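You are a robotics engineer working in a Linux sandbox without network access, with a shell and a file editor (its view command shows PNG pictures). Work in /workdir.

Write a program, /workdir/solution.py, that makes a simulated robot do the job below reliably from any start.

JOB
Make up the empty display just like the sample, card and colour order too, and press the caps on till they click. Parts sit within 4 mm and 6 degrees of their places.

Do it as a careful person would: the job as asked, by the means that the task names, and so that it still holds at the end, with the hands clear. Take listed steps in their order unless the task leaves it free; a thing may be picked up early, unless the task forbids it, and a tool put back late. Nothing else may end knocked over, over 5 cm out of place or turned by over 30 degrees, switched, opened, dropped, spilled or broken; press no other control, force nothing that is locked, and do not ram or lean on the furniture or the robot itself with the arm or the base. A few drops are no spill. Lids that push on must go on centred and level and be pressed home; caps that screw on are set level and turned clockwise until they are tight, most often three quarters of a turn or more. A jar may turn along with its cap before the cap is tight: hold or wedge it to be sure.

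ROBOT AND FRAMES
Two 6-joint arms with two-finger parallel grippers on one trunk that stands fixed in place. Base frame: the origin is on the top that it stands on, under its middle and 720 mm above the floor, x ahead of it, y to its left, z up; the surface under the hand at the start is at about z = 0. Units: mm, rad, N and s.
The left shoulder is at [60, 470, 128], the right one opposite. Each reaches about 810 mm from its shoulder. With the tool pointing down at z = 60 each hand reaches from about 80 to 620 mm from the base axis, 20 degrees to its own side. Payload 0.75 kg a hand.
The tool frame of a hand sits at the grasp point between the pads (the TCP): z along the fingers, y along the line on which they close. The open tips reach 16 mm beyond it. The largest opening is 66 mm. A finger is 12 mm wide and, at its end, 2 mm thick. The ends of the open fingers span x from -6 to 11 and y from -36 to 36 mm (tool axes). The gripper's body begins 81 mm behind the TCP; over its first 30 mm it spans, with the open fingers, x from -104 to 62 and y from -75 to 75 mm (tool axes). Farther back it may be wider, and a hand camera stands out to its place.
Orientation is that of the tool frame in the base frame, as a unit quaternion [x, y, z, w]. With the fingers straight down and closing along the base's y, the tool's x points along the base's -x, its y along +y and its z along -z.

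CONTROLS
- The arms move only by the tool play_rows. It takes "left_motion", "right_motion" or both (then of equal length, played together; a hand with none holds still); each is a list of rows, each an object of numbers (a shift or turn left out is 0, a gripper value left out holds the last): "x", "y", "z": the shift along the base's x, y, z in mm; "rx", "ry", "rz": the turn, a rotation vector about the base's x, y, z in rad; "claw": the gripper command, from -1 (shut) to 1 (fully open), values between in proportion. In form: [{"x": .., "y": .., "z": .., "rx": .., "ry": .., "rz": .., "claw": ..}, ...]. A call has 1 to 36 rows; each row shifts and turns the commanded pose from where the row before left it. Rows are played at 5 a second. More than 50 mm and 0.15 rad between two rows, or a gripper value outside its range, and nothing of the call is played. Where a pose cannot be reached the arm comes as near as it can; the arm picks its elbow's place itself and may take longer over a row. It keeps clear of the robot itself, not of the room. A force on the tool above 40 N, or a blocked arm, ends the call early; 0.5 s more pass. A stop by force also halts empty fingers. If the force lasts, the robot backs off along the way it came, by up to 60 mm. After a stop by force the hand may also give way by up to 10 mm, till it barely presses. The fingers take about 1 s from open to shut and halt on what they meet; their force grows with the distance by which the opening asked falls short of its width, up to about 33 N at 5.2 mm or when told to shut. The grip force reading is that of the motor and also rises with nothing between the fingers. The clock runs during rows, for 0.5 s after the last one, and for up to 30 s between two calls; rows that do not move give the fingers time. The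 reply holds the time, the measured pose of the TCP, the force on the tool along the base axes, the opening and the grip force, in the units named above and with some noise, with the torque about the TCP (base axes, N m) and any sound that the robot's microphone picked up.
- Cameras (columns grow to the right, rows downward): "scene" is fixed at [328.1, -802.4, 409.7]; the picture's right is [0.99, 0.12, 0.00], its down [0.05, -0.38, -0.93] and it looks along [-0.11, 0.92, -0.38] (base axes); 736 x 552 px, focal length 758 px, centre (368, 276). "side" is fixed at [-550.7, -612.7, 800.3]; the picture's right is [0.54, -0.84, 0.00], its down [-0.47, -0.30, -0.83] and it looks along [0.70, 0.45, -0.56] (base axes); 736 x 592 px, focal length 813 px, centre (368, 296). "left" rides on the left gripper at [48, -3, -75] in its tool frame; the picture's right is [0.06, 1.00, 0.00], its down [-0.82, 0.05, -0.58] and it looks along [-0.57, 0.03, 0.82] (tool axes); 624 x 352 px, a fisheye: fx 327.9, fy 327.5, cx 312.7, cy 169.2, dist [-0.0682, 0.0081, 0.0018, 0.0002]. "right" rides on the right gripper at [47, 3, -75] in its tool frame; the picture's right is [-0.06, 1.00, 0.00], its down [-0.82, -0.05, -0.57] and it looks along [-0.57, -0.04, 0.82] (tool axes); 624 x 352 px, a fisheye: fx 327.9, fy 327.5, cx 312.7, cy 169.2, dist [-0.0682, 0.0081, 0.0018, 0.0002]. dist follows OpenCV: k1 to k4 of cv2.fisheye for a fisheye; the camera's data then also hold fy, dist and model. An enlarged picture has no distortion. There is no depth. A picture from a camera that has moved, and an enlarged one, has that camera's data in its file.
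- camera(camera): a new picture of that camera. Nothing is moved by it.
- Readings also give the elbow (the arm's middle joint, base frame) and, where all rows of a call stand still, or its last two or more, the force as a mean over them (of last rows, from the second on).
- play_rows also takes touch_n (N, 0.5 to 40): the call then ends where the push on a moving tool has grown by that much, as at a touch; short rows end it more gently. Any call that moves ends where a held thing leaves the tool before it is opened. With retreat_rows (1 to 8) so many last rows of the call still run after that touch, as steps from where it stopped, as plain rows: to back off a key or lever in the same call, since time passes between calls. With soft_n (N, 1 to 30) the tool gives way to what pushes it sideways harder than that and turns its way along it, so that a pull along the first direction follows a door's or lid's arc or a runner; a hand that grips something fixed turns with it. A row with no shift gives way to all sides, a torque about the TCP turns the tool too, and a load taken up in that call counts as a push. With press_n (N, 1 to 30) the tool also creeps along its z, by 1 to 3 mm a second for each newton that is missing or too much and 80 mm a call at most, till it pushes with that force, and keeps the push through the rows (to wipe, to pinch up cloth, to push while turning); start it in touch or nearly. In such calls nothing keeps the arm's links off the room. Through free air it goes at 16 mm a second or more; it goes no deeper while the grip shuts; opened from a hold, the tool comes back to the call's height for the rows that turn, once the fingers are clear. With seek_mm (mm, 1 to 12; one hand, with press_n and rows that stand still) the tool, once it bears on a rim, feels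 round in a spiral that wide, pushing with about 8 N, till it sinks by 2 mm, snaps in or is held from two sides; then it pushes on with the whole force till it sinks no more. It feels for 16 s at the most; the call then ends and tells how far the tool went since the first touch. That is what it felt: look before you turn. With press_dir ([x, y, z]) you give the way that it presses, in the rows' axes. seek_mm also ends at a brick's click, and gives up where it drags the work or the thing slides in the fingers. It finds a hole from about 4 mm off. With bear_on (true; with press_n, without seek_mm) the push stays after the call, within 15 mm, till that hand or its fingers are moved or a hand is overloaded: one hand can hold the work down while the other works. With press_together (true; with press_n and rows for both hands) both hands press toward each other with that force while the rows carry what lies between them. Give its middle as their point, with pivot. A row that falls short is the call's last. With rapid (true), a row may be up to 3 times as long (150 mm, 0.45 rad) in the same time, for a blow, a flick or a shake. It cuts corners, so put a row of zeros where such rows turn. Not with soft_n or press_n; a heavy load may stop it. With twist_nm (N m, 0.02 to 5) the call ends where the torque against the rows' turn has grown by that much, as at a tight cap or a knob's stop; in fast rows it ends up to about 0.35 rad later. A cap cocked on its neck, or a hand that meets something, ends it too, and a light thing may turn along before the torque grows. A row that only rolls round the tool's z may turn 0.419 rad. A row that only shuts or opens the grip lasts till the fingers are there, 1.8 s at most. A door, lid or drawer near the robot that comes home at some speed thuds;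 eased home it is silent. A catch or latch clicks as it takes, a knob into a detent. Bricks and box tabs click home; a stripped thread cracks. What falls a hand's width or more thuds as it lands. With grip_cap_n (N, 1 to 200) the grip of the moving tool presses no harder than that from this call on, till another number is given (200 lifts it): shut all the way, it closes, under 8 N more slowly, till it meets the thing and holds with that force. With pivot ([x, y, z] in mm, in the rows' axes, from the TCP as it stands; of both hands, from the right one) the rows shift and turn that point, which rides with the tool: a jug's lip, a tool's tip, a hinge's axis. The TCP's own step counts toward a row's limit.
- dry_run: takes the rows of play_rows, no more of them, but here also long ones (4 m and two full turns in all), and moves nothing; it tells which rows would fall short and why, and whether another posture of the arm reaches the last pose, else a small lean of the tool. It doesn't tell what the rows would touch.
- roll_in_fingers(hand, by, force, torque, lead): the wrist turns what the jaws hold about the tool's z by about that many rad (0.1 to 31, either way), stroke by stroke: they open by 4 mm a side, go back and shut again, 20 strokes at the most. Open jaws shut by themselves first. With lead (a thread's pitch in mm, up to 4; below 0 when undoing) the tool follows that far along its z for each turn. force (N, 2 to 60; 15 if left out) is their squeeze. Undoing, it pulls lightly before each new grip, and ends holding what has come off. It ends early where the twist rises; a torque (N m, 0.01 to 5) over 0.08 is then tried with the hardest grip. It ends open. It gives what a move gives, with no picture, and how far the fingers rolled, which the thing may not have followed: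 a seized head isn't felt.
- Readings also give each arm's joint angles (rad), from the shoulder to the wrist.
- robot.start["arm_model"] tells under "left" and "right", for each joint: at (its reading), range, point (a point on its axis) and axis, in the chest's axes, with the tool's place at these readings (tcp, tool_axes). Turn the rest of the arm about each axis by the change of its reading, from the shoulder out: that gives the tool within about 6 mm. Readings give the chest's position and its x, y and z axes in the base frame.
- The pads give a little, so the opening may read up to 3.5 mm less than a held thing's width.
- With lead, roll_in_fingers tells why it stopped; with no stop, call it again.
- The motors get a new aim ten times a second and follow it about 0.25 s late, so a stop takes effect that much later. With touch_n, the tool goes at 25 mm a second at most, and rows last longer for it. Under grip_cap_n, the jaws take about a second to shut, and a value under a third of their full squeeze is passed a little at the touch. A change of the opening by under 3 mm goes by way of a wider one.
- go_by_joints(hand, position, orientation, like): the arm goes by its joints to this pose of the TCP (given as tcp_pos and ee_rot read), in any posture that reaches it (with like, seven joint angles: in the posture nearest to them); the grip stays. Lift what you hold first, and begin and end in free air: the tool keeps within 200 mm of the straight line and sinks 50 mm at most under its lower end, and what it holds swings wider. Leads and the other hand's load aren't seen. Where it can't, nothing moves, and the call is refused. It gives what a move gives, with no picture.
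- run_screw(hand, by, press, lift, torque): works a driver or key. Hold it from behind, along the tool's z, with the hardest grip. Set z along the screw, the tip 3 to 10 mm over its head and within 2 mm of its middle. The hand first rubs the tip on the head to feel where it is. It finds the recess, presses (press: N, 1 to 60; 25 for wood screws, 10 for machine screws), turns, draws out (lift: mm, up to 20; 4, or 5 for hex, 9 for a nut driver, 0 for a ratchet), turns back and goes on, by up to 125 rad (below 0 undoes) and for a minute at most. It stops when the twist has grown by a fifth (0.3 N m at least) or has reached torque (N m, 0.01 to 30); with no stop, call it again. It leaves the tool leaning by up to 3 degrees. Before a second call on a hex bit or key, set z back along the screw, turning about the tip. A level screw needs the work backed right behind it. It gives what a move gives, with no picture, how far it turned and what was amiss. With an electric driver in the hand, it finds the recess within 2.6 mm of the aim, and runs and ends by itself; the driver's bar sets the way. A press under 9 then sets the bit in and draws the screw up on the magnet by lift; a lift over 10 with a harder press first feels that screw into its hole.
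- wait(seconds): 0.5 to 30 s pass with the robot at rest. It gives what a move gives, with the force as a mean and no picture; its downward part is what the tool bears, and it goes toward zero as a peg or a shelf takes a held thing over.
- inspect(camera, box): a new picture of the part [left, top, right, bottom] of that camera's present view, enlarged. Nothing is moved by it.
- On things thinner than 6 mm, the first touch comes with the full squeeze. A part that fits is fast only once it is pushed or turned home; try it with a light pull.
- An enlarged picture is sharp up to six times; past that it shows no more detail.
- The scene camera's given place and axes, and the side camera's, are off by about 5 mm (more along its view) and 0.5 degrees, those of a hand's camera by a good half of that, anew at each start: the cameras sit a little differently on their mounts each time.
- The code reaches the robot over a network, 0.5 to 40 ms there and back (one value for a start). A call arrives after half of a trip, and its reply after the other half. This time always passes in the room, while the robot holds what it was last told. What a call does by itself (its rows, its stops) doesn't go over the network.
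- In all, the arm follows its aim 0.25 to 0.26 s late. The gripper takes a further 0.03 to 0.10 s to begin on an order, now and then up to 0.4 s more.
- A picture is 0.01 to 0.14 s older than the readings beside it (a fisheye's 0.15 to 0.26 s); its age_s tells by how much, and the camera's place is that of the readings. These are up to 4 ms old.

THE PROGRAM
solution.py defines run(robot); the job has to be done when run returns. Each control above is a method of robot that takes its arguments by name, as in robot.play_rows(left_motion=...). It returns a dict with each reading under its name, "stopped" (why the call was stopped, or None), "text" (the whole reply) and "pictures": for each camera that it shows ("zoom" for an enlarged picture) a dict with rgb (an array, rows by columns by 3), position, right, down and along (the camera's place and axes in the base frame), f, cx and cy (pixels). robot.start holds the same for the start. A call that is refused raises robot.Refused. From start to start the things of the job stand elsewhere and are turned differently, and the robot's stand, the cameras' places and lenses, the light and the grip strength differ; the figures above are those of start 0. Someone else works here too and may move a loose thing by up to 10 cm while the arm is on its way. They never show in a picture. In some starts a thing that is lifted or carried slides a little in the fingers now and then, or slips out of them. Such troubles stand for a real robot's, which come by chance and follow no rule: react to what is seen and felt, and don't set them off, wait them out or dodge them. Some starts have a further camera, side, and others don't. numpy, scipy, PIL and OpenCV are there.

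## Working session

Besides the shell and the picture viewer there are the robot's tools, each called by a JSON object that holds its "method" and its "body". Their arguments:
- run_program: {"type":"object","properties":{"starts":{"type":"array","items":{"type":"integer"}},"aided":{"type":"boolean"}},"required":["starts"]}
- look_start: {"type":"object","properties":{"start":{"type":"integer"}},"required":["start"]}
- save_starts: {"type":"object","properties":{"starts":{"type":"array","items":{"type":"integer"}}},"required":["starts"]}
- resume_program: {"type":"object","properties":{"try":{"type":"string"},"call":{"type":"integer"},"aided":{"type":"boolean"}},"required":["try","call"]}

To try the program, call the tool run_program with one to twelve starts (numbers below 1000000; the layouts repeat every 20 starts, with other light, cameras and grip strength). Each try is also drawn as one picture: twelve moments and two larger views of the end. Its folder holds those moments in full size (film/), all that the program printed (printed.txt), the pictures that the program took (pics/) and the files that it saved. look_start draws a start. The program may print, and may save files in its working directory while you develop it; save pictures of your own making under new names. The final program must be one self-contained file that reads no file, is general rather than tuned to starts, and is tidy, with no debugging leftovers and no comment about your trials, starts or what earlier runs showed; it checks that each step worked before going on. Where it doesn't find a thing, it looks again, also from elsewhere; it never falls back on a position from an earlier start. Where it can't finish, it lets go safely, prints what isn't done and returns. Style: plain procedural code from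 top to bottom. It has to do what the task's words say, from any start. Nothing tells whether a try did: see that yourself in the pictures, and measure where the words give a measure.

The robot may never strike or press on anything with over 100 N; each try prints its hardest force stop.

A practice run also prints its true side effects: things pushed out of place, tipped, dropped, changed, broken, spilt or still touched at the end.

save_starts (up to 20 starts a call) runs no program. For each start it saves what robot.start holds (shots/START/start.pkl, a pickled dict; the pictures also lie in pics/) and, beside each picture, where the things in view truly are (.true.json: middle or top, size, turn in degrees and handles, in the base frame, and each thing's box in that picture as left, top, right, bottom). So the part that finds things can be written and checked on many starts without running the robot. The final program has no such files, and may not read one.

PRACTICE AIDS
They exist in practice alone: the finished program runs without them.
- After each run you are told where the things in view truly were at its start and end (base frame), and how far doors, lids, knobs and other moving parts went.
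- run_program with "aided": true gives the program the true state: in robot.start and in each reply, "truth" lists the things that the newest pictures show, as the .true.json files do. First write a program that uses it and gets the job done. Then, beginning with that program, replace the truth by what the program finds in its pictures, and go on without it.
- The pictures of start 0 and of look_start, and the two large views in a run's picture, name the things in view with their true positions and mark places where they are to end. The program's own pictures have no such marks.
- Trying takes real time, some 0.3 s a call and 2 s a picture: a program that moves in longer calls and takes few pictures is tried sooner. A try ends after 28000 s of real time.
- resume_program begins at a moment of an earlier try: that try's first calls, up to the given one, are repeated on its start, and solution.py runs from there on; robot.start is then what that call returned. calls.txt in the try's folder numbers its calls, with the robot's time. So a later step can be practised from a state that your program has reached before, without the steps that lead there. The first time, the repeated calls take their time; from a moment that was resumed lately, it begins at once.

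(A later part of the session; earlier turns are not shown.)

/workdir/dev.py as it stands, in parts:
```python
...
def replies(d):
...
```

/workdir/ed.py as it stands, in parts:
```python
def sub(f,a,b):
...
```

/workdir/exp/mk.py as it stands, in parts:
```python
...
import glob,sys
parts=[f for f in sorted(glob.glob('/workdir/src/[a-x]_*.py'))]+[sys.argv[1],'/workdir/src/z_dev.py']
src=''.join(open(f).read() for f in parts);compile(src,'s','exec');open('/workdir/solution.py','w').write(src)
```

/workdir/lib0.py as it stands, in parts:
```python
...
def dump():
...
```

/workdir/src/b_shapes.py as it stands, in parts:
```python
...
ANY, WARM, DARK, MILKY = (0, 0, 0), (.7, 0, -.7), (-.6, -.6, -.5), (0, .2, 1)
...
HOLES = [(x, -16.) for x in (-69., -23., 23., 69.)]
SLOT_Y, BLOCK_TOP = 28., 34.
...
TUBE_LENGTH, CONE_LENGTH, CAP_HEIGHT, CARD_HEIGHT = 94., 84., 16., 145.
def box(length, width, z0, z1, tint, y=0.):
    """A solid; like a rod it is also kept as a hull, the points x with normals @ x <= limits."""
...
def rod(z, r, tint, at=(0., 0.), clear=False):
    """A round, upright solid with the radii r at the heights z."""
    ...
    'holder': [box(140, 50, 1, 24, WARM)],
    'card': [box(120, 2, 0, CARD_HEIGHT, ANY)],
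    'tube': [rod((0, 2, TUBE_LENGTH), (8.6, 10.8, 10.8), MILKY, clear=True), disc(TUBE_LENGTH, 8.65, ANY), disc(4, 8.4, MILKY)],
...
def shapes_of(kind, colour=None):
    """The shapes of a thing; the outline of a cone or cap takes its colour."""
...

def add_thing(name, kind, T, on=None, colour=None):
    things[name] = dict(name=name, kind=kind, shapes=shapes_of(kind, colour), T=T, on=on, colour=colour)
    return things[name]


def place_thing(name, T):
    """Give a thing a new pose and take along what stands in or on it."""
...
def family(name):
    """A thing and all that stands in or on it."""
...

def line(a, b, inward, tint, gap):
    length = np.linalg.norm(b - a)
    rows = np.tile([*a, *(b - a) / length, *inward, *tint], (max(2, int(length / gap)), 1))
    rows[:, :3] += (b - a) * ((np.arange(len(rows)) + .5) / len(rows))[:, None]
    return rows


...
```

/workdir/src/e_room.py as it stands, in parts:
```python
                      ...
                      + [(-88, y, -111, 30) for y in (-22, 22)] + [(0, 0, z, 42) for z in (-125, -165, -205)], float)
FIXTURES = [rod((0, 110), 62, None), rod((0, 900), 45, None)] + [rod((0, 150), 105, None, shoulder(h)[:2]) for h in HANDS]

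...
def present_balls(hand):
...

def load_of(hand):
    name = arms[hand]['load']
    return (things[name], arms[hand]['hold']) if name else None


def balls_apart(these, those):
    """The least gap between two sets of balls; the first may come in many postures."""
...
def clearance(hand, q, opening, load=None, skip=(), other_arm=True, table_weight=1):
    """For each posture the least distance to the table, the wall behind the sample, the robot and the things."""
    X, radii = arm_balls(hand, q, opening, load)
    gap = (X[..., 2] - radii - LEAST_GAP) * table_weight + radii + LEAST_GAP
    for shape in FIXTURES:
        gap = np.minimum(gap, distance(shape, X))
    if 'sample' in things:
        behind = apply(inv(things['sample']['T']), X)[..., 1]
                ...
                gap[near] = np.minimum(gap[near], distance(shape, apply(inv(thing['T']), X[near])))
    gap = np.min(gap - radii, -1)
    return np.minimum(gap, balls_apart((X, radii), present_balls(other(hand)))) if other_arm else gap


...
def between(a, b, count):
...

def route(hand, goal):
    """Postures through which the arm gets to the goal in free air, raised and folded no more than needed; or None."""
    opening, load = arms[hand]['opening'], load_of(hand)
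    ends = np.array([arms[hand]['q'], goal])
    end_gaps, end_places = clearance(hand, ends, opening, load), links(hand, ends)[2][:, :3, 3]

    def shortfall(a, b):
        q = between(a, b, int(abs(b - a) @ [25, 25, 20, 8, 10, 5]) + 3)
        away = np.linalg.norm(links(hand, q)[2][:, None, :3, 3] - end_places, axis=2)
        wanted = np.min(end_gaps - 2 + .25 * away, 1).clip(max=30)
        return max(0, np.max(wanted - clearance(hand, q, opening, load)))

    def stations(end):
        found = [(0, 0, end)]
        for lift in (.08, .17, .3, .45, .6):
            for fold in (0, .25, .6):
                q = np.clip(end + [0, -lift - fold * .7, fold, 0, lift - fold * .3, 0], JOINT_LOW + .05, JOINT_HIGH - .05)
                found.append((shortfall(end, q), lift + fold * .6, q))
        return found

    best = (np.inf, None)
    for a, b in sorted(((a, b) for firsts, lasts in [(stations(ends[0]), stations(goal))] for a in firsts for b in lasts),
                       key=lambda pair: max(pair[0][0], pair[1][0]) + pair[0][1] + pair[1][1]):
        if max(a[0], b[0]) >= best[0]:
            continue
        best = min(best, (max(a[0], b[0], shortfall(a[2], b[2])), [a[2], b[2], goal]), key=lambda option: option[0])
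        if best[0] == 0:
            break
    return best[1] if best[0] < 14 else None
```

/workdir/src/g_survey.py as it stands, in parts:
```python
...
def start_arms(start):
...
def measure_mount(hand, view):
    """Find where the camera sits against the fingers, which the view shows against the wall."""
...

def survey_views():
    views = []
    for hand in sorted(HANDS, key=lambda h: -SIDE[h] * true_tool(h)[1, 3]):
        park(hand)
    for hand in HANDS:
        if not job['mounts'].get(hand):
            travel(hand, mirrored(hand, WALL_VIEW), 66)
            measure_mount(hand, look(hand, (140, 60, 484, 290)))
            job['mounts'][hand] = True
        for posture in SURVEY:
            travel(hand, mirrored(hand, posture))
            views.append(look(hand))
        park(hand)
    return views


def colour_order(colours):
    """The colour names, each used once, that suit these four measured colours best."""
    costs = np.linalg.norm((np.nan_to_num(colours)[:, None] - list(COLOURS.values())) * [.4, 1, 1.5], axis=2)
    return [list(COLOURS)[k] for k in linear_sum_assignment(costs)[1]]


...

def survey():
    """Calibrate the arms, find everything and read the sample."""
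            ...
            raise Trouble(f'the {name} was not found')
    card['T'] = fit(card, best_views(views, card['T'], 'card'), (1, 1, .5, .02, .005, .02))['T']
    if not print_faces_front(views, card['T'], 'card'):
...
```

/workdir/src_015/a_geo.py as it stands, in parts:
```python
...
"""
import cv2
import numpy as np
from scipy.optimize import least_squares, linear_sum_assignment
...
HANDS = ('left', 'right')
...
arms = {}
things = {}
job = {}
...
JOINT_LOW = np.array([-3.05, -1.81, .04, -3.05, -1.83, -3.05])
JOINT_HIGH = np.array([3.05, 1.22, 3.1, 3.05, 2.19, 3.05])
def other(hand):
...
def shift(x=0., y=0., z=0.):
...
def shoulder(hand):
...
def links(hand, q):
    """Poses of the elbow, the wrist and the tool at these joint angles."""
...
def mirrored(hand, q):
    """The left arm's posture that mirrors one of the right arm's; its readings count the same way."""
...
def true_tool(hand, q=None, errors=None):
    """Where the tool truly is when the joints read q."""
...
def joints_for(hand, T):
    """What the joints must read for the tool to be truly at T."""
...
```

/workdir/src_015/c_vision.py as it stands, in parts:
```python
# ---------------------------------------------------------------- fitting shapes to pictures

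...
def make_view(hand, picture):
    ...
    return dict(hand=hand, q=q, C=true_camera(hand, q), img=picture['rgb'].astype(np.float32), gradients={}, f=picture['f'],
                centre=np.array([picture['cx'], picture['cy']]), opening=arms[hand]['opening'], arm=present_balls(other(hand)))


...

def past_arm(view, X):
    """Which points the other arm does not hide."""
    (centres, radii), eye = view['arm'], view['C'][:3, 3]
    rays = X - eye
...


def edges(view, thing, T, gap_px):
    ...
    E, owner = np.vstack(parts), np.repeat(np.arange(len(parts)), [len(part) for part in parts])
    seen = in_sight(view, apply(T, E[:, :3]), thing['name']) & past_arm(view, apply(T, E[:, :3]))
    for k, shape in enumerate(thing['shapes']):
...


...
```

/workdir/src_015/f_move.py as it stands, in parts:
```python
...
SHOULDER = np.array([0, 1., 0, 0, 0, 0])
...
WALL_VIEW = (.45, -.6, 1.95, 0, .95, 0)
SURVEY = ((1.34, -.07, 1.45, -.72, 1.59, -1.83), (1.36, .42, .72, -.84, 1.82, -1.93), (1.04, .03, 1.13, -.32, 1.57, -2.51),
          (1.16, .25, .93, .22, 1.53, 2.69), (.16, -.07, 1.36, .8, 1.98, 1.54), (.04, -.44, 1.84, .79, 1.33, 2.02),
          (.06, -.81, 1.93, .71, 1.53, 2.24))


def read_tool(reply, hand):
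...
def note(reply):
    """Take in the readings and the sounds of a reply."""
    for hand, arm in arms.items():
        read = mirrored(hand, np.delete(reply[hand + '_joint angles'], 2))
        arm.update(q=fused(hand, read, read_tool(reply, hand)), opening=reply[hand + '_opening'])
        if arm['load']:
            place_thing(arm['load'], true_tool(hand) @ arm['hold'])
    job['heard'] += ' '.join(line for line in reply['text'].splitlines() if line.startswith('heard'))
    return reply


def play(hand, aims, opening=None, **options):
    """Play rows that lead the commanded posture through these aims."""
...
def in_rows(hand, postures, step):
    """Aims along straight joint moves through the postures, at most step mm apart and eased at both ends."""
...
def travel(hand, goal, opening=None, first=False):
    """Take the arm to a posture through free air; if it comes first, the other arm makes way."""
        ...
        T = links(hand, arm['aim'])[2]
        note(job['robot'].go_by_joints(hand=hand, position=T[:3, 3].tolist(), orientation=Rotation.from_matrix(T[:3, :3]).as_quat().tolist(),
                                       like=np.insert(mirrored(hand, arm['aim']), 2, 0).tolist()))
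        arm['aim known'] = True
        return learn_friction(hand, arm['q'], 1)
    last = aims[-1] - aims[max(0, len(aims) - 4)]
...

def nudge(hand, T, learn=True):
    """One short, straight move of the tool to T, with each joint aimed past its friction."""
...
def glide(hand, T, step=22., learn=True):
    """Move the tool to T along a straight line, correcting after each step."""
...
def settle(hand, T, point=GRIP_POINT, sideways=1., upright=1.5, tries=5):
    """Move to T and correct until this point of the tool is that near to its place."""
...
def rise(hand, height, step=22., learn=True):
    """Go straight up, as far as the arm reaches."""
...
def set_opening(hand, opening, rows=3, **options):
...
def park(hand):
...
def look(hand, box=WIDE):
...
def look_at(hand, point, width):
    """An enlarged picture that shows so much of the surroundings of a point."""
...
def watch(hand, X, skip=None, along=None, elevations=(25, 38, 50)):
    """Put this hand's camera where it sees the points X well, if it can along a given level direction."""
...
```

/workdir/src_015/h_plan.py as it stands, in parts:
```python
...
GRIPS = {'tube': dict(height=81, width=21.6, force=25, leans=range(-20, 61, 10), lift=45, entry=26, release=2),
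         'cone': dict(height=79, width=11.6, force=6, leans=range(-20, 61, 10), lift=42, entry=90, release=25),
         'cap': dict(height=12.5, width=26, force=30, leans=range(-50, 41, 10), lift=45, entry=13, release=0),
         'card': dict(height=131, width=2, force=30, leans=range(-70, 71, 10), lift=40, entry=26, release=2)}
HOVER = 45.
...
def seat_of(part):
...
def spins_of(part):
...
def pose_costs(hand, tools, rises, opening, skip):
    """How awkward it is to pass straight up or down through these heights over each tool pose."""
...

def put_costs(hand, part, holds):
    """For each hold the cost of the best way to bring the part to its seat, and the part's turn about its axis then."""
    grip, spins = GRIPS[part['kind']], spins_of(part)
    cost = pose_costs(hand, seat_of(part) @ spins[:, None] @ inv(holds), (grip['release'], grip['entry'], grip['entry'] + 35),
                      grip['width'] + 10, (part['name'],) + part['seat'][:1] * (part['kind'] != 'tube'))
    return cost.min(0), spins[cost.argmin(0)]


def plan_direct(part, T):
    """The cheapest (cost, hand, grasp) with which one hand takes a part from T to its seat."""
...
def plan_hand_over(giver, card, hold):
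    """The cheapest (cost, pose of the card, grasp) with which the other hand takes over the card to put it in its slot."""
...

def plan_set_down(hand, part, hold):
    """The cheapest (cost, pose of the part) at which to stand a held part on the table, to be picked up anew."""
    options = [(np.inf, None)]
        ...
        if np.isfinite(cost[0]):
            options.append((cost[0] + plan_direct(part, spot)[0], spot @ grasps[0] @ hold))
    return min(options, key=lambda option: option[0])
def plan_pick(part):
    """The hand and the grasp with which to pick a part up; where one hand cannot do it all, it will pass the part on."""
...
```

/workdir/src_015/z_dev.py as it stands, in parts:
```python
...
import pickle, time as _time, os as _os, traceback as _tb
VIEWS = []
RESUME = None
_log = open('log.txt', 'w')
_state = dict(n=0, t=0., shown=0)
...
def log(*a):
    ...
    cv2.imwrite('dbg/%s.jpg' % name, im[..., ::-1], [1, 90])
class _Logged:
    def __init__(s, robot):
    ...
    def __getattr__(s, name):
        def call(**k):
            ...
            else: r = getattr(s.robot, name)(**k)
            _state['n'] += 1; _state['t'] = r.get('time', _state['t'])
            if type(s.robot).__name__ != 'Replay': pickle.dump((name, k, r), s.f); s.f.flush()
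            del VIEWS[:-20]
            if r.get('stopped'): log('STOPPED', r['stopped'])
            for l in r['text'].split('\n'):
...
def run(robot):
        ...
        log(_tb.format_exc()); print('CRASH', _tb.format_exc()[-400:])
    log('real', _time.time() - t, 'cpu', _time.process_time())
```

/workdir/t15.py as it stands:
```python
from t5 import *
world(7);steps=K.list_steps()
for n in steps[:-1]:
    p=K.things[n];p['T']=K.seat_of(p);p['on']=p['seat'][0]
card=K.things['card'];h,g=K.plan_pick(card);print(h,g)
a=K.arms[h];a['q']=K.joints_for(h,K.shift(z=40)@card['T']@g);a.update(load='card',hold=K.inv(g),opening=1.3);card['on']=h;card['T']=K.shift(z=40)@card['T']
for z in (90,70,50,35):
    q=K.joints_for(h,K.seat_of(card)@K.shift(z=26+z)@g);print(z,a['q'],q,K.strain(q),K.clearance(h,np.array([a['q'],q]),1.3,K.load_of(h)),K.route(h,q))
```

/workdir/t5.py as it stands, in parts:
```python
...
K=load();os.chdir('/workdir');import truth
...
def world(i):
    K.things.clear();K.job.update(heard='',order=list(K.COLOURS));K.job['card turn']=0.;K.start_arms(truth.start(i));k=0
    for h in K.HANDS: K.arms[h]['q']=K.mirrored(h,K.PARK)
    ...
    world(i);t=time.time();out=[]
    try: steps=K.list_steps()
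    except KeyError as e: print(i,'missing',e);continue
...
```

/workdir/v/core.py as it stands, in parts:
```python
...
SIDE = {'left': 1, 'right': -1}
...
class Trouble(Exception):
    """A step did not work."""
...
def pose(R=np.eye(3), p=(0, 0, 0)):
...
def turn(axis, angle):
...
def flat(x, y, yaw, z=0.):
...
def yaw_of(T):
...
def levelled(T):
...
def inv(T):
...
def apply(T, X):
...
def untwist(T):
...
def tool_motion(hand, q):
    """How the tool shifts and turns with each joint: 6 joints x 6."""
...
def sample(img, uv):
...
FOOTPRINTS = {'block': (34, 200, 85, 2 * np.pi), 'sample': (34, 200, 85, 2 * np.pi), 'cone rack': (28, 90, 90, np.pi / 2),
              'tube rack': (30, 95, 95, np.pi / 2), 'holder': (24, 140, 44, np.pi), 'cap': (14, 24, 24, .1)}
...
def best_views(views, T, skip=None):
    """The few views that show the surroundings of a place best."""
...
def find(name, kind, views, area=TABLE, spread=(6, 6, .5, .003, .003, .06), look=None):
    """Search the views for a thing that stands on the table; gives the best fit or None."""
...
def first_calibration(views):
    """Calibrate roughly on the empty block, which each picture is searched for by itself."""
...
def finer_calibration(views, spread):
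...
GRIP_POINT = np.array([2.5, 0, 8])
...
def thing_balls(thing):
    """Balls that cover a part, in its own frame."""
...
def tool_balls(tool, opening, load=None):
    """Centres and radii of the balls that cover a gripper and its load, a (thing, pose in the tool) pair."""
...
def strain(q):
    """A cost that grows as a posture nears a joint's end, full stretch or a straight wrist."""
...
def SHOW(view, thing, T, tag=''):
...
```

```bash
cd /workdir && python3 - <<'E'
from ed import sub
# harness: states and fit snapshots
sub('z_dev.py',"            del VIEWS[:-20]\n","")
sub('z_dev.py',"VIEWS = []\n","")
sub('z_dev.py',"            _state['n'] += 1;","            pickle.dump(('state', _state['n'], _snap()), _states); _states.flush()\n            _state['n'] += 1;")
sub('z_dev.py',"class _Logged:","""_states = open('states.pkl', 'wb')
def _snap(): return arms, {n: {k: v for k, v in t.items() if k != 'shapes'} for n, t in things.items()}, {k: v for k, v in job.items() if k != 'robot'}
_make_view, _fit = make_view, fit
def make_view(hand, picture): return dict(_make_view(hand, picture), n=_state['n'])
def fit(thing, views, spread, frame=None, start=None):
    r = _fit(thing, views, spread, frame, start)
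    if 'seat' in things.get('card', {}) and thing['name'] in things and len(views) < 3:
        import sys
        pickle.dump(('fit', _state['n'], _snap(), dict(name=thing['name'], views=[{k: x for k, x in v.items() if k not in ('img', 'gradients')} for v in views],
                    spread=spread, frame=frame, start=start, res=r, by='/'.join(sys._getframe(k).f_code.co_name for k in (1, 2, 3)))), _states)
    return r
class _Logged:""")
sub('z_dev.py',"    log('real',","    pickle.dump(('state', _state['n'], _snap()), _states); _states.flush()\n    log('real',")
# trunk, card hull
sub('b_shapes.py',"'card': [box(120, 2, 0, CARD_HEIGHT, ANY)],","'card': [dict(box(120, 2, 0, CARD_HEIGHT, ANY), hull=box(122, 6, 0, CARD_HEIGHT, ANY)['hull'])],")
sub('e_room.py',"FIXTURES = [rod((0, 110), 62, None), rod((0, 900), 45, None)] + [rod((0, 150), 105, None, shoulder(h)[:2]) for h in HANDS]",
"""FIXTURES = [rod((0, 110), 62, None)] + [rod((0, 150), 105, None, shoulder(h)[:2]) for h in HANDS]
TRUNK_BALLS = np.array([(0, 0, 25, 55), (0, 0, 80, 42)] + [(-.33 * z, 0, 100 + z, 28) for z in range(0, 650, 25)])""")
sub('e_room.py',"""def load_of(hand):""","""def rest_of_robot(hand):
    \"\"\"The balls that cover the trunk and the other arm.\"\"\"
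    centres, radii = present_balls(other(hand))
    return np.r_[centres, TRUNK_BALLS[:, :3]], np.r_[radii, TRUNK_BALLS[:, 3]]


def load_of(hand):""")
sub('e_room.py',"""    gap = np.min(gap - radii, -1)
    return np.minimum(gap, balls_apart((X, radii), present_balls(other(hand)))) if other_arm else gap
""","""    robot = rest_of_robot(hand) if other_arm else (TRUNK_BALLS[:, :3], TRUNK_BALLS[:, 3])
    return np.minimum(np.min(gap - radii, -1), balls_apart((X, radii), robot))
""")
sub('c_vision.py',"arm=present_balls(other(hand)))","robot=rest_of_robot(hand))")
sub('c_vision.py','''def past_arm(view, X):
    """Which points the other arm does not hide."""
    (centres, radii), eye = view['arm']''','''def past_robot(view, X):
    """Which points neither the trunk nor the other arm hides."""
    (centres, radii), eye = view['robot']''')
sub('c_vision.py',"past_arm(view, apply","past_robot(view, apply")
sub('f_move.py',"arm=present_balls(other(hand)))","robot=rest_of_robot(hand))")
sub('f_move.py',"past_arm(","past_robot(")
# route
s=open('src/e_room.py').read();a=s.index("def route(")
s=s[:a]+'''def route(hand, goal):
    """Postures through which the arm gets to the goal in free air, raised and folded no more than needed; or None."""
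    opening, load = arms[hand]['opening'], load_of(hand)
    ends = np.array([arms[hand]['q'], goal])
    end_gaps, end_places = clearance(hand, ends, opening, load), links(hand, ends)[2][:, :3, 3]

    def shortfall(a, b):
        q = between(a, b, int(abs(b - a) @ [25, 25, 20, 8, 10, 5]) + 3)
        away = np.linalg.norm(links(hand, q)[2][:, None, :3, 3] - end_places, axis=2)
        wanted = np.min(end_gaps - 2 + .25 * away, 1).clip(max=30)
        return max(0, np.max((wanted - clearance(hand, q, opening, load)) / wanted.clip(min=4)))

    def ways_out(end):
        raised = joints_for(hand, shift(z=np.arange(60., 0, -10)) @ true_tool(hand, end))
        found = []
        for detour, first in enumerate([end] + [q for q in raised if q[2] > .35 and abs(q - end).max() < .7][:1]):
            so_far = shortfall(end, first)
            for lift, fold in [(0, 0)] + [(lift, fold) for lift in (.08, .17, .3, .45, .6) for fold in (0, .25, .6)]:
                q = np.clip(first + [0, -lift - fold * .7, fold, 0, lift - fold * .3, 0], JOINT_LOW + .04, JOINT_HIGH - .04)
                found.append((max(so_far, shortfall(first, q)), lift + fold * .6 + detour * .15, first, q))
        return found

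    best, firsts, lasts = (.5, None), ways_out(ends[0]), ways_out(goal)
    for a, b in sorted(((a, b) for a in firsts for b in lasts), key=lambda pair: 30 * max(pair[0][0], pair[1][0]) + pair[0][1] + pair[1][1]):
        if max(a[0], b[0]) < best[0]:
            best = min(best, (max(a[0], b[0], shortfall(a[3], b[3])), [a[2], a[3], b[3], b[2], goal]), key=lambda option: option[0])
    return best[1]
'''
open('src/e_room.py','w').write(s)
sub('f_move.py',"""        note(job['robot'].go_by_joints(hand=hand, position=T[:3, 3].tolist(), orientation=Rotation.from_matrix(T[:3, :3]).as_quat().tolist(),
                                       like=np.insert(mirrored(hand, arm['aim']), 2, 0).tolist()))
        arm['aim known'] = True
""","""        with suppress(job['robot'].Refused):
            note(job['robot'].go_by_joints(hand=hand, position=T[:3, 3].tolist(), orientation=Rotation.from_matrix(T[:3, :3]).as_quat().tolist(),
                                           like=np.insert(mirrored(hand, arm['aim']), 2, 0).tolist()))
            arm['aim known'] = True
""")
sub('a_geo.py',"import cv2\n","from contextlib import suppress\n\nimport cv2\n")
E
python3 t15.py | cut -c1-200
cat >> dev.py <<'E'
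def states(d):
    f=open(f'/workdir/runs/{d}/states.pkl','rb')
    while True:
        try: yield pickle.load(f)
        except EOFError: return
def restore(K,snap):
    for store,new in zip((K.arms,K.things,K.job),snap): store.clear();store.update(new)
    for t in K.things.values(): t['shapes']=K.shapes_of(t['kind'],t['colour'])
def state_at(K,d,n):
    "restore the program's state as it was after n calls"
    restore(K,[s for s in states(d) if s[0]=='state' and s[1]==n][0][2])
def fits(K,d,want=lambda n,s:True):
    "yields (n, fit inputs) with the state restored"
    R=list(replies(d))
    for s in states(d):
        if s[0]=='fit' and want(s[1],s[3]):
            restore(K,s[2]);K._state['n']=s[1]
            for v in s[3]['views']: v.update(img=R[v['n']][2]['pictures']['zoom']['rgb'].astype(np.float32),gradients={})
            yield s[1],s[3]
E
```

```text
left [[ -0.94   0.    -0.34   5.09]
 [  0.     1.     0.     0.  ]
 [  0.34   0.    -0.94 137.66]
 [  0.     0.     0.     1.  ]]
90 [-0.73  0.36  1.27  0.33  1.62  1.26] [-1.37  0.82  0.2   0.38  2.01  1.99] inf [21.   30.31] [array([-0.73,  0.36,  1.27,  0.33,  1.62,  1.26]), array([-0.73,  0.28,  1.27,  0.33,  1.7 ,  1.26]), 
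70 [-0.73  0.36  1.27  0.33  1.62  1.26] [-1.37  0.71  0.48  0.35  1.85  1.92] 1.4071205526597728 [21.   28.17] [array([-0.73,  0.36,  1.27,  0.33,  1.62,  1.26]), array([-0.73,  0.36,  1.27,  0.33,  
50 [-0.73  0.36  1.27  0.33  1.62  1.26] [-1.37  0.65  0.65  0.34  1.74  1.88] 0.33240087705284926 [21.  28.3] [array([-0.73,  0.36,  1.27,  0.33,  1.62,  1.26]), array([-0.73,  0.36,  1.27,  0.33,  1
35 [-0.73  0.36  1.27  0.33  1.62  1.26] [-1.37  0.63  0.75  0.34  1.68  1.86] 0.06519089939657881 [21.   28.15] [array([-0.73,  0.36,  1.27,  0.33,  1.62,  1.26]), array([-0.73,  0.36,  1.27,  0.33, 
```

```bash
cd /workdir && cat > src/i_work.py <<'E'
# ---------------------------------------------------------------- measuring from close by

# How far a thing may be from where it is thought to be: shifts along and turns about x, y and z.
STANDING = (4, 4, 1.5, .004, .004, .02)
BETWEEN_ARMS = (2.5, 2.5, 2, .007, .007, .01)
ON_TABLE = (3, 3, 1, .003, .003, .001)
IN_HOLE = (.4, .4, .6, .02, .02, .001)
IN_SLOT = (.6, .6, .6, .025, .005, .008)
IN_FINGERS = (3, 1, 3, .015, .06, .015)
LET_GO = {'tube': (.4, .4, 3, .02, .02, .001), 'cone': (1.5, 1.5, 3, .03, .03, .001),
          'cap': (1, 1, 2, .02, .02, .001), 'card': (.6, .6, 3, .025, .005, .008)}


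def measure(name, views, spread, frame=None, start=None, least=.35):
    """Update a thing's pose from these views; tells whether it was seen about where it should be."""
    thing = things[name]
    found = fit(thing, views, spread, frame, start)
    log('  fit', name, found['share'], found['count'], untwist(inv(thing['T']) @ found['T']) * np.repeat([1, 57.3], 3)) #DEV
    for view in views: SHOW(view, thing, found['T']) #DEV
    seen = found['share'] > least and found['count'] > 12
    if seen:
        place_thing(name, found['T'])
    return seen


def measure_held(hand, views, spread=IN_FINGERS):
    """Update how the load sits in the fingers; where it is seen poorly, it may have slid farther."""
    arm, part = arms[hand], things[arms[hand]['load']]
    tool = true_tool(hand, views[0]['q'] if views[0]['hand'] == hand else None)
    part['T'] = tool @ arm['hold']
    found = fit(part, views, spread, tool @ shift(*GRIP_POINT))
    if found['share'] < .55:
        slid = fit(part, views, np.array(IN_FINGERS) * [2.5, 1, 2.5, 1, 2.5, 1], tool @ shift(*GRIP_POINT))
        log('  wider', found['share'], slid['share']) #DEV
        found = slid if slid['share'] > found['share'] + .05 else found
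    log('  held', part['name'], found['share'], found['count'], untwist(inv(part['T']) @ found['T']) * np.repeat([1, 57.3], 3)) #DEV
    for view in views: SHOW(view, part, found['T']) #DEV
    if found['share'] < .25:
        raise Trouble(f"the {part['name']} is not seen in the fingers")
    part['T'], arm['hold'] = found['T'], inv(tool) @ found['T']


def display_views(hand, point):
    """Look at a point of the display from this hand and from the other, and bring both views into line by the block."""
    block, views, found_edges, edge_count = things['block'], [], 0, 1
    for view in (look_at(hand, point, 200), look_at(other(hand), (point + 2 * apply(block['T'], [0, 0, 50])) / 3, 270)):
        found = fit(block, [view], BETWEEN_ARMS if views else STANDING, start=levelled(block['T']))
        log('  block', view['hand'], found['share'], found['count'], untwist(inv(block['T']) @ found['T']) * np.repeat([1, 57.3], 3)) #DEV
        SHOW(view, block, found['T']) #DEV
        found_edges, edge_count = found_edges + found['share'] * found['count'], edge_count + found['count']
        if found['count'] > 40 and found['share'] > .6:
            if views:
                view['C'] = block['T'] @ inv(found['T']) @ view['C']
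            else:
                place_thing('block', found['T'])
            views.append(view)
    if not views or found_edges < .55 * edge_count:
        raise Trouble('the block is not where it was')
    return views


def measure_at_seat(hand, part, spread=IN_FINGERS):
    views = display_views(hand, part['T'][:3, 3])
    base = part['seat'][0]
    if base != 'block' and not measure(base, views, IN_HOLE, things[base]['T'] @ shift(z=13)):
        raise Trouble(f'{base} is not seen in the block')
    measure_held(hand, views, spread)


def grip_place(part):
    return apply(part['T'], [0, 0, GRIPS[part['kind']]['height']])


def height_over_seat(part):
    return (inv(seat_of(part)) @ part['T'])[2, 3]


def sits(part):
    """Whether a part's measured pose is that of its seat, and a cap has clicked."""
    off, middle = inv(seat_of(part)) @ part['T'], thing_balls(part)[:, :3].mean(0)
    log('SITS', part['name'], apply(off, middle) - middle, np.degrees(np.arccos(min(1, off[2, 2])))) #DEV
    return np.linalg.norm(apply(off, middle) - middle) < 4 and off[2, 2] > np.cos(.1) and (part['kind'] != 'cap' or part['clicked'])


# ---------------------------------------------------------------- handling the parts

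# The torque that each joint gives for a radian between its aim and its place, in N mm.
STIFFNESS = np.array([150, 150, 260, 60, 100, 60]) * 1e3
# For each try at starting a part into its place: how it is shifted, and how a round one is turned.
TRIES = ((0, 0, 0), (0, .5, .2), (0, -.5, -.2), (.8, 0, .1), (-.8, 0, -.1), (0, 1.3, .2), (0, -1.3, -.2), (1.5, 0, 0), (-1.5, 0, 0))


def grip_holds(hand, part):
    width = GRIPS[part['kind']]['width']
    return max(.4, width - 5) < arms[hand]['opening'] < width + 2


def pick(hand, part, grasp):
    """Take a part from where it stands, or from the other hand, and lift it clear."""
    grip, arm, name, base = GRIPS[part['kind']], arms[hand], part['name'], part['on']
    travel(hand, joints_for(hand, shift(z=HOVER) @ part['T'] @ grasp), grip['width'] + 17, first=True)
    for height in (14, 0):
        if base not in HANDS:
            view = look_at(hand, grip_place(part), 150)
            if base and height and not measure(root_of(base), [view], STANDING, start=levelled(things[root_of(base)]['T']), least=.55):
                raise Trouble(f'the {root_of(base)} is not where it was')
            if not measure(name, [view], ON_TABLE if not base else IN_SLOT if part['kind'] == 'card' else IN_HOLE, part['T'] @ shift(z=10)):
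                raise Trouble(f'the {name} is not where it was')
        settle(hand, shift(z=height) @ part['T'] @ grasp, sideways=2.5 if height else 1., upright=4 if height else 1.5)
    set_opening(hand, 0, 6, grip_cap_n=grip['force'])
    if not grip_holds(hand, part):
        set_opening(hand, 0, 6)
    log('gripped', name, arm['opening']) #DEV
    if not grip_holds(hand, part):
        raise Trouble(f'the fingers missed the {name}')
    if base in HANDS:
        let_go(base, hand)
    hold = inv(true_tool(hand)) @ part['T']
    off_centre = apply(hold @ grasp, GRIP_POINT)[1]
    arm.update(load=name, hold=shift(y=-off_centre) @ hold)
    part['on'] = hand
    if base in HANDS:
        return park(base)
    rise(hand, grip['lift'], 16)
    if not grip_holds(hand, part):
        raise Trouble(f'the {name} slipped out of the fingers')


def let_go(hand, on):
    """Open the fingers a little and lift the hand clear."""
    part = things[arms[hand]['load']]
    arms[hand]['load'], part['on'] = None, on
    opening = GRIPS[part['kind']]['width'] + 10
    set_opening(hand, opening)
    if arms[hand]['opening'] < opening - 3:
        set_opening(hand, opening)
    rise(hand, HOVER)


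def dip(hand, depth):
    """Lower the tool by the shoulder alone, so that a part that meets something presses lightly and does not skid."""
    arm = arms[hand]
    start = arm['q'] + arm['sag'] + SHOULDER * arm['band']
    start[1] = max(start[1], arm['aim'][1])
    depth = max(depth, 2)
    aims = between(start, start - SHOULDER * depth / tool_motion(hand, arm['q'])[1, 2], int(depth / 2.5) + 2)
    play(hand, [*in_rows(hand, aims[:1], 30), *aims[1:], aims[-1]])
    arm['way'] = 1


def tool_at(hand, part, height):
    """The tool's pose with the held part so high over its seat."""
    return seat_of(part) @ shift(z=height) @ part['spin'] @ inv(arms[hand]['hold'])


def enter(hand, part):
    """Start a held part into its hole or slot or over its tube; where it catches, lift it and aim again."""
    entry, arm, spin = GRIPS[part['kind']]['entry'], arms[hand], part['spin']
    for x, y, angle in TRIES:
        turned = spin @ turn('z', angle * (part['kind'] != 'card'))
        part['spin'] = shift(x, y) @ (turned if seat_costs(hand, part, arm['hold'][None], turned[None]) < np.inf else spin)
        for sideways in (1., .5):
            q = joints_for(hand, tool_at(hand, part, entry - 2))
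            settle(hand, true_tool(hand, q + SHOULDER * 6 / tool_motion(hand, q)[1, 2]), arm['hold'][:3, 3], sideways)
            if sideways == 1:
                measure_at_seat(hand, part, np.array(IN_FINGERS) / 2)
        log('dip from', untwist(inv(seat_of(part) @ shift(z=entry)) @ part['T'] @ inv(pose(part['spin'][:3, :3]))) * np.repeat([1, 57.3], 3)) #DEV
        for _ in range(2):
            dip(hand, height_over_seat(part) - entry + 10)
            log('dip to', untwist(inv(seat_of(part) @ shift(z=entry)) @ part['T'] @ inv(pose(part['spin'][:3, :3]))) * np.repeat([1, 57.3], 3)) #DEV
            if height_over_seat(part) < entry - 6.5:
                return
        log('BLOCKED', part['name'], x, y, angle) #DEV
        nudge(hand, shift(z=max(4, entry + 4 - height_over_seat(part))) @ true_tool(hand), learn=False)
    raise Trouble(f"the {part['name']} does not go in")


def lower(hand, part, goal, step):
    """Lower a part that has started into its place, until it is at most the goal over its seat or goes no farther."""
    for _ in range(8):
        height = height_over_seat(part)
        log('going in', untwist(inv(seat_of(part) @ part['spin']) @ part['T']) * np.repeat([1, 57.3], 3)) #DEV
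        if height < goal + 2.5 or part['clicked']:
            break
        nudge(hand, tool_at(hand, part, max(height - step, goal + 1)), learn=part['kind'] == 'cone')
        if height_over_seat(part) > height - 1.5:
            dip(hand, 4)


def press_home(hand, cap):
    """Push a held cap down, harder and harder, until it clicks."""
    arm = arms[hand]
    start = arm['q'] + arm['sag'] + SHOULDER * arm['band']
    for force in (5, 10, 15, 20, 26, 32):
        if cap['clicked']:
            break
        aim = start - force * tool_motion(hand, arm['q'])[:, 2] / STIFFNESS
        play(hand, [*in_rows(hand, [aim], 6), aim])
        log('press', force, height_over_seat(cap)) #DEV
    play(hand, in_rows(hand, [arm['q'] + arm['sag']], 30))
    if not cap['clicked']:
        raise Trouble(f"the {cap['name']} does not click")


def put(hand, part):
    """Take a held part to its seat and put it in; one that has slid far in the fingers is left to be planned anew."""
    grip, arm, name = GRIPS[part['kind']], arms[hand], part['name']
    hovers = [joints_for(hand, tool_at(hand, part, grip['entry'] + z)) for z in ((90, 70, 50, 35) if part['seat'][0] == 'block' else (35,))]
    travel(hand, next((q for q in hovers if strain(q) < .5), hovers[-1]), first=True)
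    marks = np.r_[apply(seat_of(part), [(x, 0, grip['entry'] + z) for z in (5, 15, 30, 45) for x in (-grip['width'] / 2, grip['width'] / 2)]),
                  apply(things['block']['T'], [(x, y, BLOCK_TOP + 4) for x in (-95, 95) for y in (-40, 40)])]
    watch(other(hand), marks, name, true_tool(hand)[:3, 1])
    planned = arm['hold']
    measure_at_seat(hand, part)
    if np.linalg.norm(untwist(inv(planned) @ arm['hold']) / np.repeat([12, .1], 3)) > 1:
        return
    if part['kind'] == 'cone':
        centres, radii = tool_balls(inv(arm['hold']), arm['opening'])
        settle(hand, tool_at(hand, part, grip['entry'] + 6), arm['hold'][:3, 3])
        lower(hand, part, grip['entry'] + 8 - np.min(centres[:, 2] - radii), 20)
    else:
        glide(hand, tool_at(hand, part, grip['entry'] + 12))
        enter(hand, part)
        lower(hand, part, grip['release'], 8)
    if part['kind'] == 'cap':
        press_home(hand, part)
    elif height_over_seat(part) > grip['entry'] - 12:
        raise Trouble(f'the {name} sticks on its way in')
    let_go(hand, part['seat'][0])
    part['T'] = seat_of(part)
    part['done'] = measure(name, display_views(hand, grip_place(part)), LET_GO[part['kind']]) and sits(part)
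    if not part['done']:
        raise Trouble(f'the {name} does not sit in its place')


def hand_over(giver, card):
    """Pass the card to the other hand."""
    cost, place, grasp = plan_hand_over(giver, card, arms[giver]['hold'])
    if not np.isfinite(cost):
        raise Trouble('the card cannot be passed to the other hand')
    travel(giver, joints_for(giver, place @ inv(arms[giver]['hold'])), first=True)
    watch(other(giver), apply(card['T'], thing_balls(card)[::4, :3]), 'card', card['T'][:3, 1])
    measure_held(giver, [look_at(other(giver), apply(card['T'], [0, 0, 75]), 240)], np.array(IN_FINGERS) * [1, 2, 1, 1, 1, 1])
    pick(other(giver), card, grasp)


def set_down(hand, part, anew=True):
    """Stand a held part on the table; anew, where it can be picked up again to go to its seat."""
    cost, T = plan_set_down(hand, part, arms[hand]['hold'], anew)
    if not np.isfinite(cost):
        raise Trouble(f"there is no place to set the {part['name']} down")
    travel(hand, joints_for(hand, shift(z=HOVER) @ T @ inv(arms[hand]['hold'])), first=True)
    settle(hand, shift(z=5) @ T @ inv(arms[hand]['hold']), sideways=3)
    dip(hand, part['T'][2, 3] + 3)
    let_go(hand, None)
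    part['T'] = flat(*part['T'][:2, 3], 0.)


def bring(part):
    """One go at taking a part towards its seat."""
    if part['name'] not in things:
        raise Trouble(f"the {part['name']} is not found")
    if part['on'] not in HANDS:
        hand, grasp = plan_pick(part)
        pick(hand, part, grasp)
    hand = part['on']
    cost, spins = put_costs(hand, part, arms[hand]['hold'][None])
    if np.isfinite(cost[0]):
        part['spin'] = spins[0]
        put(hand, part)
    elif part['kind'] == 'card':
        hand_over(hand, part)
    else:
        set_down(hand, part)


E
cat > src/j_recover.py <<'E'
# ---------------------------------------------------------------- putting trouble right

def withdraw(hand):
    """Take a hand out of the way; it keeps a loose part that it still holds."""
    arm, part = arms[hand], things.get(arms[hand]['load'])
    if part and part['clicked']:
        let_go(hand, part['seat'][0])
    elif part and not grip_holds(hand, part):
        arm['load'] = part['on'] = None
        del things[part['name']]
    if not arm['load'] and arm['opening'] < 24:
        set_opening(hand, arm['opening'] + 10)
    if true_tool(hand)[2, 3] < 200:
        rise(hand, 60, learn=False)
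    park(hand)


def take_stock(views):
    """Check that the things on the table stand where they stood, and search for those that do not."""
    standing = [thing for thing in things.values() if thing['kind'] in FOOTPRINTS and thing['kind'] != 'sample' and not thing['on']]
    moved = [thing for thing in standing
             if not measure(thing['name'], best_views(views, thing['T'], thing['name']), STANDING, start=levelled(thing['T']), least=.5)]
    families = [{name: things.pop(name) for name in family(thing['name'])} for thing in moved]
    for thing, members in zip(moved, families):
        x, y = thing['T'][:2, 3]
        reach = 130 + FOOTPRINTS[thing['kind']][1] / 2
        found = find(thing['name'], thing['kind'], views, (x - reach, x + reach, y - reach, y + reach), look=thing['colour'])
        log('MOVED', thing['name'], found and (found['share'], found['T'][:3, 3] - thing['T'][:3, 3])) #DEV
        if found or thing['kind'] != 'cap':
            things.update(members)
        if found:
            period = FOOTPRINTS[thing['kind']][3]
            place_thing(thing['name'], found['T'] @ turn('z', -period * np.round(yaw_of(inv(thing['T']) @ found['T']) / period)))


def is_at(part, base, place):
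    """Look from close by whether a part stands at this place in or on a base."""
    things[part['name']] = part
    part.update(T=things[base]['T'] @ place, on=base)
    X = apply(part['T'], thing_balls(part)[:, :3])
    hand = min((hand for hand in HANDS if not arms[hand]['load']), key=lambda hand: np.linalg.norm(X[0] - shoulder(hand)))
    watch(hand, X, part['name'])
    view = look_at(hand, X.mean(0), 240)
    park(hand)
    measure(root_of(base), [view], STANDING, start=levelled(things[root_of(base)]['T']), least=.55)
    return measure(part['name'], [view], LET_GO[part['kind']], least=.45)


def locate(part, views):
    """Find a part that is in no hand: at its seat, where it came from, or on the table."""
    if is_at(part, *part['seat']):
        part['done'] = sits(part)
    elif not (part['home'] and is_at(part, *part['home'])):
        del things[part['name']]
        found = part['kind'] == 'cap' and find(part['name'], 'cap', views, look=part['colour'])
        log('LOST', part['name'], found and (found['share'], found['T'][:3, 3])) #DEV
        if found:
            part.update(T=found['T'], on=None)
            things[part['name']] = part


def recover(part):
    """After trouble with a part: clear the hands away, look at everything again and find the part."""
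    for hand in sorted(HANDS, key=lambda hand: -true_tool(hand)[2, 3]):
        withdraw(hand)
    views = survey_views()
    take_stock(views)
    if part['on'] not in HANDS:
        locate(part, views)


E
cat > src/y_run.py <<'E'
# ---------------------------------------------------------------- the job

def list_parts():
    """The parts in the order in which they go in, each with its seat and the parts that must be in before it."""
    parts = []

    def add(name, kind, seat, after=(), colour=None):
        part = things.get(name) or new_thing(name, kind, None, colour=colour)
        home = part['on'] and (part['on'], inv(things[part['on']]['T']) @ part['T'])
        part.update(seat=seat, home=home, after=after, done=False, clicked=False)
        parts.append(part)
        return part

    tubes = [add(f'tube {k + 1}', 'tube', ('block', shift(*at, 8))) for k, at in enumerate(HOLES)]
    cones = [add(f'{colour} cone', 'cone', (tube['name'], shift(z=4)), [tube], colour) for tube, colour in zip(tubes, job['order'])]
    for tube, cone in zip(tubes, cones):
        add(f"{cone['colour']} cap", 'cap', (tube['name'], shift(z=81)), [tube, cone], cone['colour'])
    add('card', 'card', ('block', flat(0, SLOT_Y, job['card turn'], 8)))
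    return parts


def work_on(part):
    """Bring a part to its seat, looking again after each trouble; one that will not go in is set down."""
    failures = (Trouble, job['robot'].Refused)
    for _ in range(8):
        try:
            bring(part)
        except failures as trouble:
            print(f'Looking again: {trouble}.')
            log('TROUBLE', trouble) #DEV
            with suppress(*failures):
                recover(part)
        if part['done']:
            return
    if part['on'] in HANDS:
        with suppress(*failures):
            set_down(part['on'], part, anew=False)


def run(robot):
    for store in (arms, things, job):
        store.clear()
    job.update(robot=robot, surveys=0)
    start_arms(robot.start)
    try:
        survey()
    except (Trouble, robot.Refused) as trouble:
        print(f'Nothing is done: {trouble}.')
        return
    parts = list_parts()
    for part in parts:
        if all(earlier['done'] for earlier in part['after']):
            work_on(part)
    for hand in HANDS:
        with suppress(Trouble, robot.Refused):
            withdraw(hand)
    missing = [part['name'] for part in parts if not part['done']]
    print(f"Not in place: {', '.join(missing)}." if missing else 'The display is made up.')
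E
python3 - <<'E'
from ed import sub
sub('b_shapes.py',"""def add_thing(name, kind, T, on=None, colour=None):
    things[name] = dict(name=name, kind=kind, shapes=shapes_of(kind, colour), T=T, on=on, colour=colour)
    return things[name]
""","""def new_thing(name, kind, T, on=None, colour=None):
    return dict(name=name, kind=kind, shapes=shapes_of(kind, colour), T=T, on=on, colour=colour)


def add_thing(name, kind, T, on=None, colour=None):
    things[name] = new_thing(name, kind, T, on, colour)
    return things[name]
""")
sub('b_shapes.py','''def line(a, b,''','''def root_of(name):
    """The thing on the table that carries this one."""
    return root_of(things[name]['on']) if things[name]['on'] else name


def line(a, b,''')
sub('f_move.py',"""            place_thing(arm['load'], true_tool(hand) @ arm['hold'])
    job['heard'] += ' '.join(line for line in reply['text'].splitlines() if line.startswith('heard'))
""","""            part = things[arm['load']]
            part['T'] = true_tool(hand) @ arm['hold']
            part['clicked'] |= part['kind'] == 'cap' and ('snap' in heard or 'click' in heard)
""")
sub('f_move.py',"""sounds of a reply.\"\"\"
""","""sounds of a reply.\"\"\"
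    heard = ' '.join(line for line in reply['text'].splitlines() if line.startswith('heard'))
""")
s=open('src/g_survey.py').read();a=s.index("def survey_views");b=s.index("def colour_order")
s=s[:a]+'''def survey_views():
    """Pictures of the whole table from both hands; each survey takes them from somewhat other places."""
    views, offset = [], SURVEY_OFFSETS[job['surveys'] % len(SURVEY_OFFSETS)]
    for hand in sorted(HANDS, key=lambda h: -SIDE[h] * true_tool(h)[1, 3]):
        park(hand)
    for hand in HANDS:
        if not job['surveys']:
            travel(hand, mirrored(hand, WALL_VIEW), 66)
            measure_mount(hand, look(hand, (140, 60, 484, 290)))
        postures, load = mirrored(hand, np.add(SURVEY, offset)), load_of(hand)
        for posture in postures[clearance(hand, postures, 66, load) > (40 if load else 15)]:
            travel(hand, posture, None if load else 66)
            views.append(look(hand))
        park(hand)
    job['surveys'] += 1
    return views


'''+s[b:]
a=s.index("def survey():");b=s.index("    card['T'] = fit(card")
s=s[:a]+'''def find_furniture(views):
    """Calibrate the arms and find the block, the sample, the racks and the card's holder; gives the names of those not found."""
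    names = ('block', 'sample', 'cone rack', 'holder', 'tube rack')
    if 'block' in things or first_calibration(views):
        for spread in ((12, 12, 8, .03, .03, .04), (4, 4, 3, .012, .012, .015), (2, 2, 2, .008, .008, .01)):
            for name in names:
                found = name not in things and find(name, name, [view for view in views if view.get('trusted')] or views)
                if found: log('find', name, found['share'], found['count']) #DEV
                if found:
                    add_thing(name, name, found['T'])
            if 'holder' in things and 'card' not in things:
                add_thing('card', 'card', things['holder']['T'] @ shift(z=6), on='holder')
            finer_calibration(views, spread)
    return [name for name in names if name not in things]


def survey():
    """Find everything and read the sample."""
    views = []
    for _ in SURVEY_OFFSETS:
        views += survey_views()
        missing = find_furniture(views)
        if not missing:
            break
    else:
        raise Trouble(f'the {missing[0]} was not found')
    card = things['card']
'''+s[b:]
open('src/g_survey.py','w').write(s)
sub('f_move.py',"""(.06, -.81, 1.93, .71, 1.53, 2.24))
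""","""(.06, -.81, 1.93, .71, 1.53, 2.24))
SURVEY_OFFSETS = ((0, 0, 0, 0, 0, 0), (-.12, -.1, 0, 0, .15, 0), (0, -.18, .1, .15, .1, -.15))
""")
sub('h_plan.py','''def put_costs(hand, part, holds):
    """For each hold the cost of the best way to bring the part to its seat, and the part's turn about its axis then."""
    grip, spins = GRIPS[part['kind']], spins_of(part)
    cost = pose_costs(hand, seat_of(part) @ spins[:, None] @ inv(holds), (grip['release'], grip['entry'], grip['entry'] + 35),
                      grip['width'] + 10, (part['name'],) + part['seat'][:1] * (part['kind'] != 'tube'))
    return cost.min(0), spins[cost.argmin(0)]
''','''def seat_costs(hand, part, holds, spins):
    """For each turn of the part about its axis and each hold, the cost of bringing it to its seat."""
    grip = GRIPS[part['kind']]
    return pose_costs(hand, seat_of(part) @ spins[:, None] @ inv(holds), (grip['release'], grip['entry'], grip['entry'] + 35),
                      grip['width'] + 10, (part['name'],) + part['seat'][:1] * (part['kind'] != 'tube'))


def put_costs(hand, part, holds):
    """For each hold the cost of the best way to bring the part to its seat, and the part's turn about its axis then."""
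    cost = seat_costs(hand, part, holds, spins_of(part))
    return cost.min(0), spins_of(part)[cost.argmin(0)]
''')
sub('h_plan.py','''def plan_set_down(hand, part, hold):
    """The cheapest (cost, pose of the part) at which to stand a held part on the table, to be picked up anew."""''','''def plan_set_down(hand, part, hold, anew=True):
    """The cheapest (cost, pose of the part) at which to stand a held part on the table, perhaps to be picked up anew."""''')
sub('h_plan.py',"cost[0] + plan_direct(part, spot)[0]","cost[0] + (plan_direct(part, spot)[0] if anew else 0)")
sub('h_plan.py',"entry=90, release=25","entry=90, release=28")
E
sed -i "s/K.job.update(heard='',order/K.job.update(order/; s/try: steps=K.list_steps()/try: steps=[p['name'] for p in K.list_parts()]/" t5.py
python3 build.py && cat > t16.py <<'E'
from t5 import *
for i in (0,1,8,11):
    world(i)
    for h in K.HANDS:
        print(i,h,*[K.clearance(h,K.mirrored(h,np.add(K.SURVEY,o)),66).round() for o in K.SURVEY_OFFSETS])
E
python3 t16.py
```

```text
1695 lines
0 left [178. 176. 226. 204. 231. 192. 189.] [233. 198. 231. 216. 234. 196. 180.] [201. 170. 234. 183. 233. 181. 173.]
0 right [178. 176. 226. 204. 231. 192. 189.] [233. 198. 231. 216. 234. 196. 180.] [201. 170. 234. 183. 233. 181. 173.]
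1 left [178. 176. 226. 204. 220. 192. 189.] [233. 198. 231. 216. 234. 196. 180.] [201. 170. 234. 183. 233. 181. 173.]
1 right [178. 176. 226. 204. 220. 192. 189.] [233. 198. 231. 216. 234. 196. 180.] [201. 170. 234. 183. 233. 181. 173.]
8 left [178. 176. 226. 204. 190. 192. 189.] [233. 198. 231. 216. 229. 196. 180.] [201. 170. 234. 183. 233. 181. 173.]
8 right [178. 176. 226. 204. 147. 191. 189.] [233. 198. 231. 216. 181. 196. 180.] [201. 170. 234. 183. 203. 181. 173.]
11 left [178. 176. 226. 204. 213. 192. 189.] [233. 198. 231. 216. 234. 196. 180.] [201. 170. 234. 183. 233. 181. 173.]
11 right [178. 176. 226. 204. 213. 192. 189.] [233. 198. 231. 216. 234. 196. 180.] [201. 170. 234. 183. 233. 181. 173.]
```

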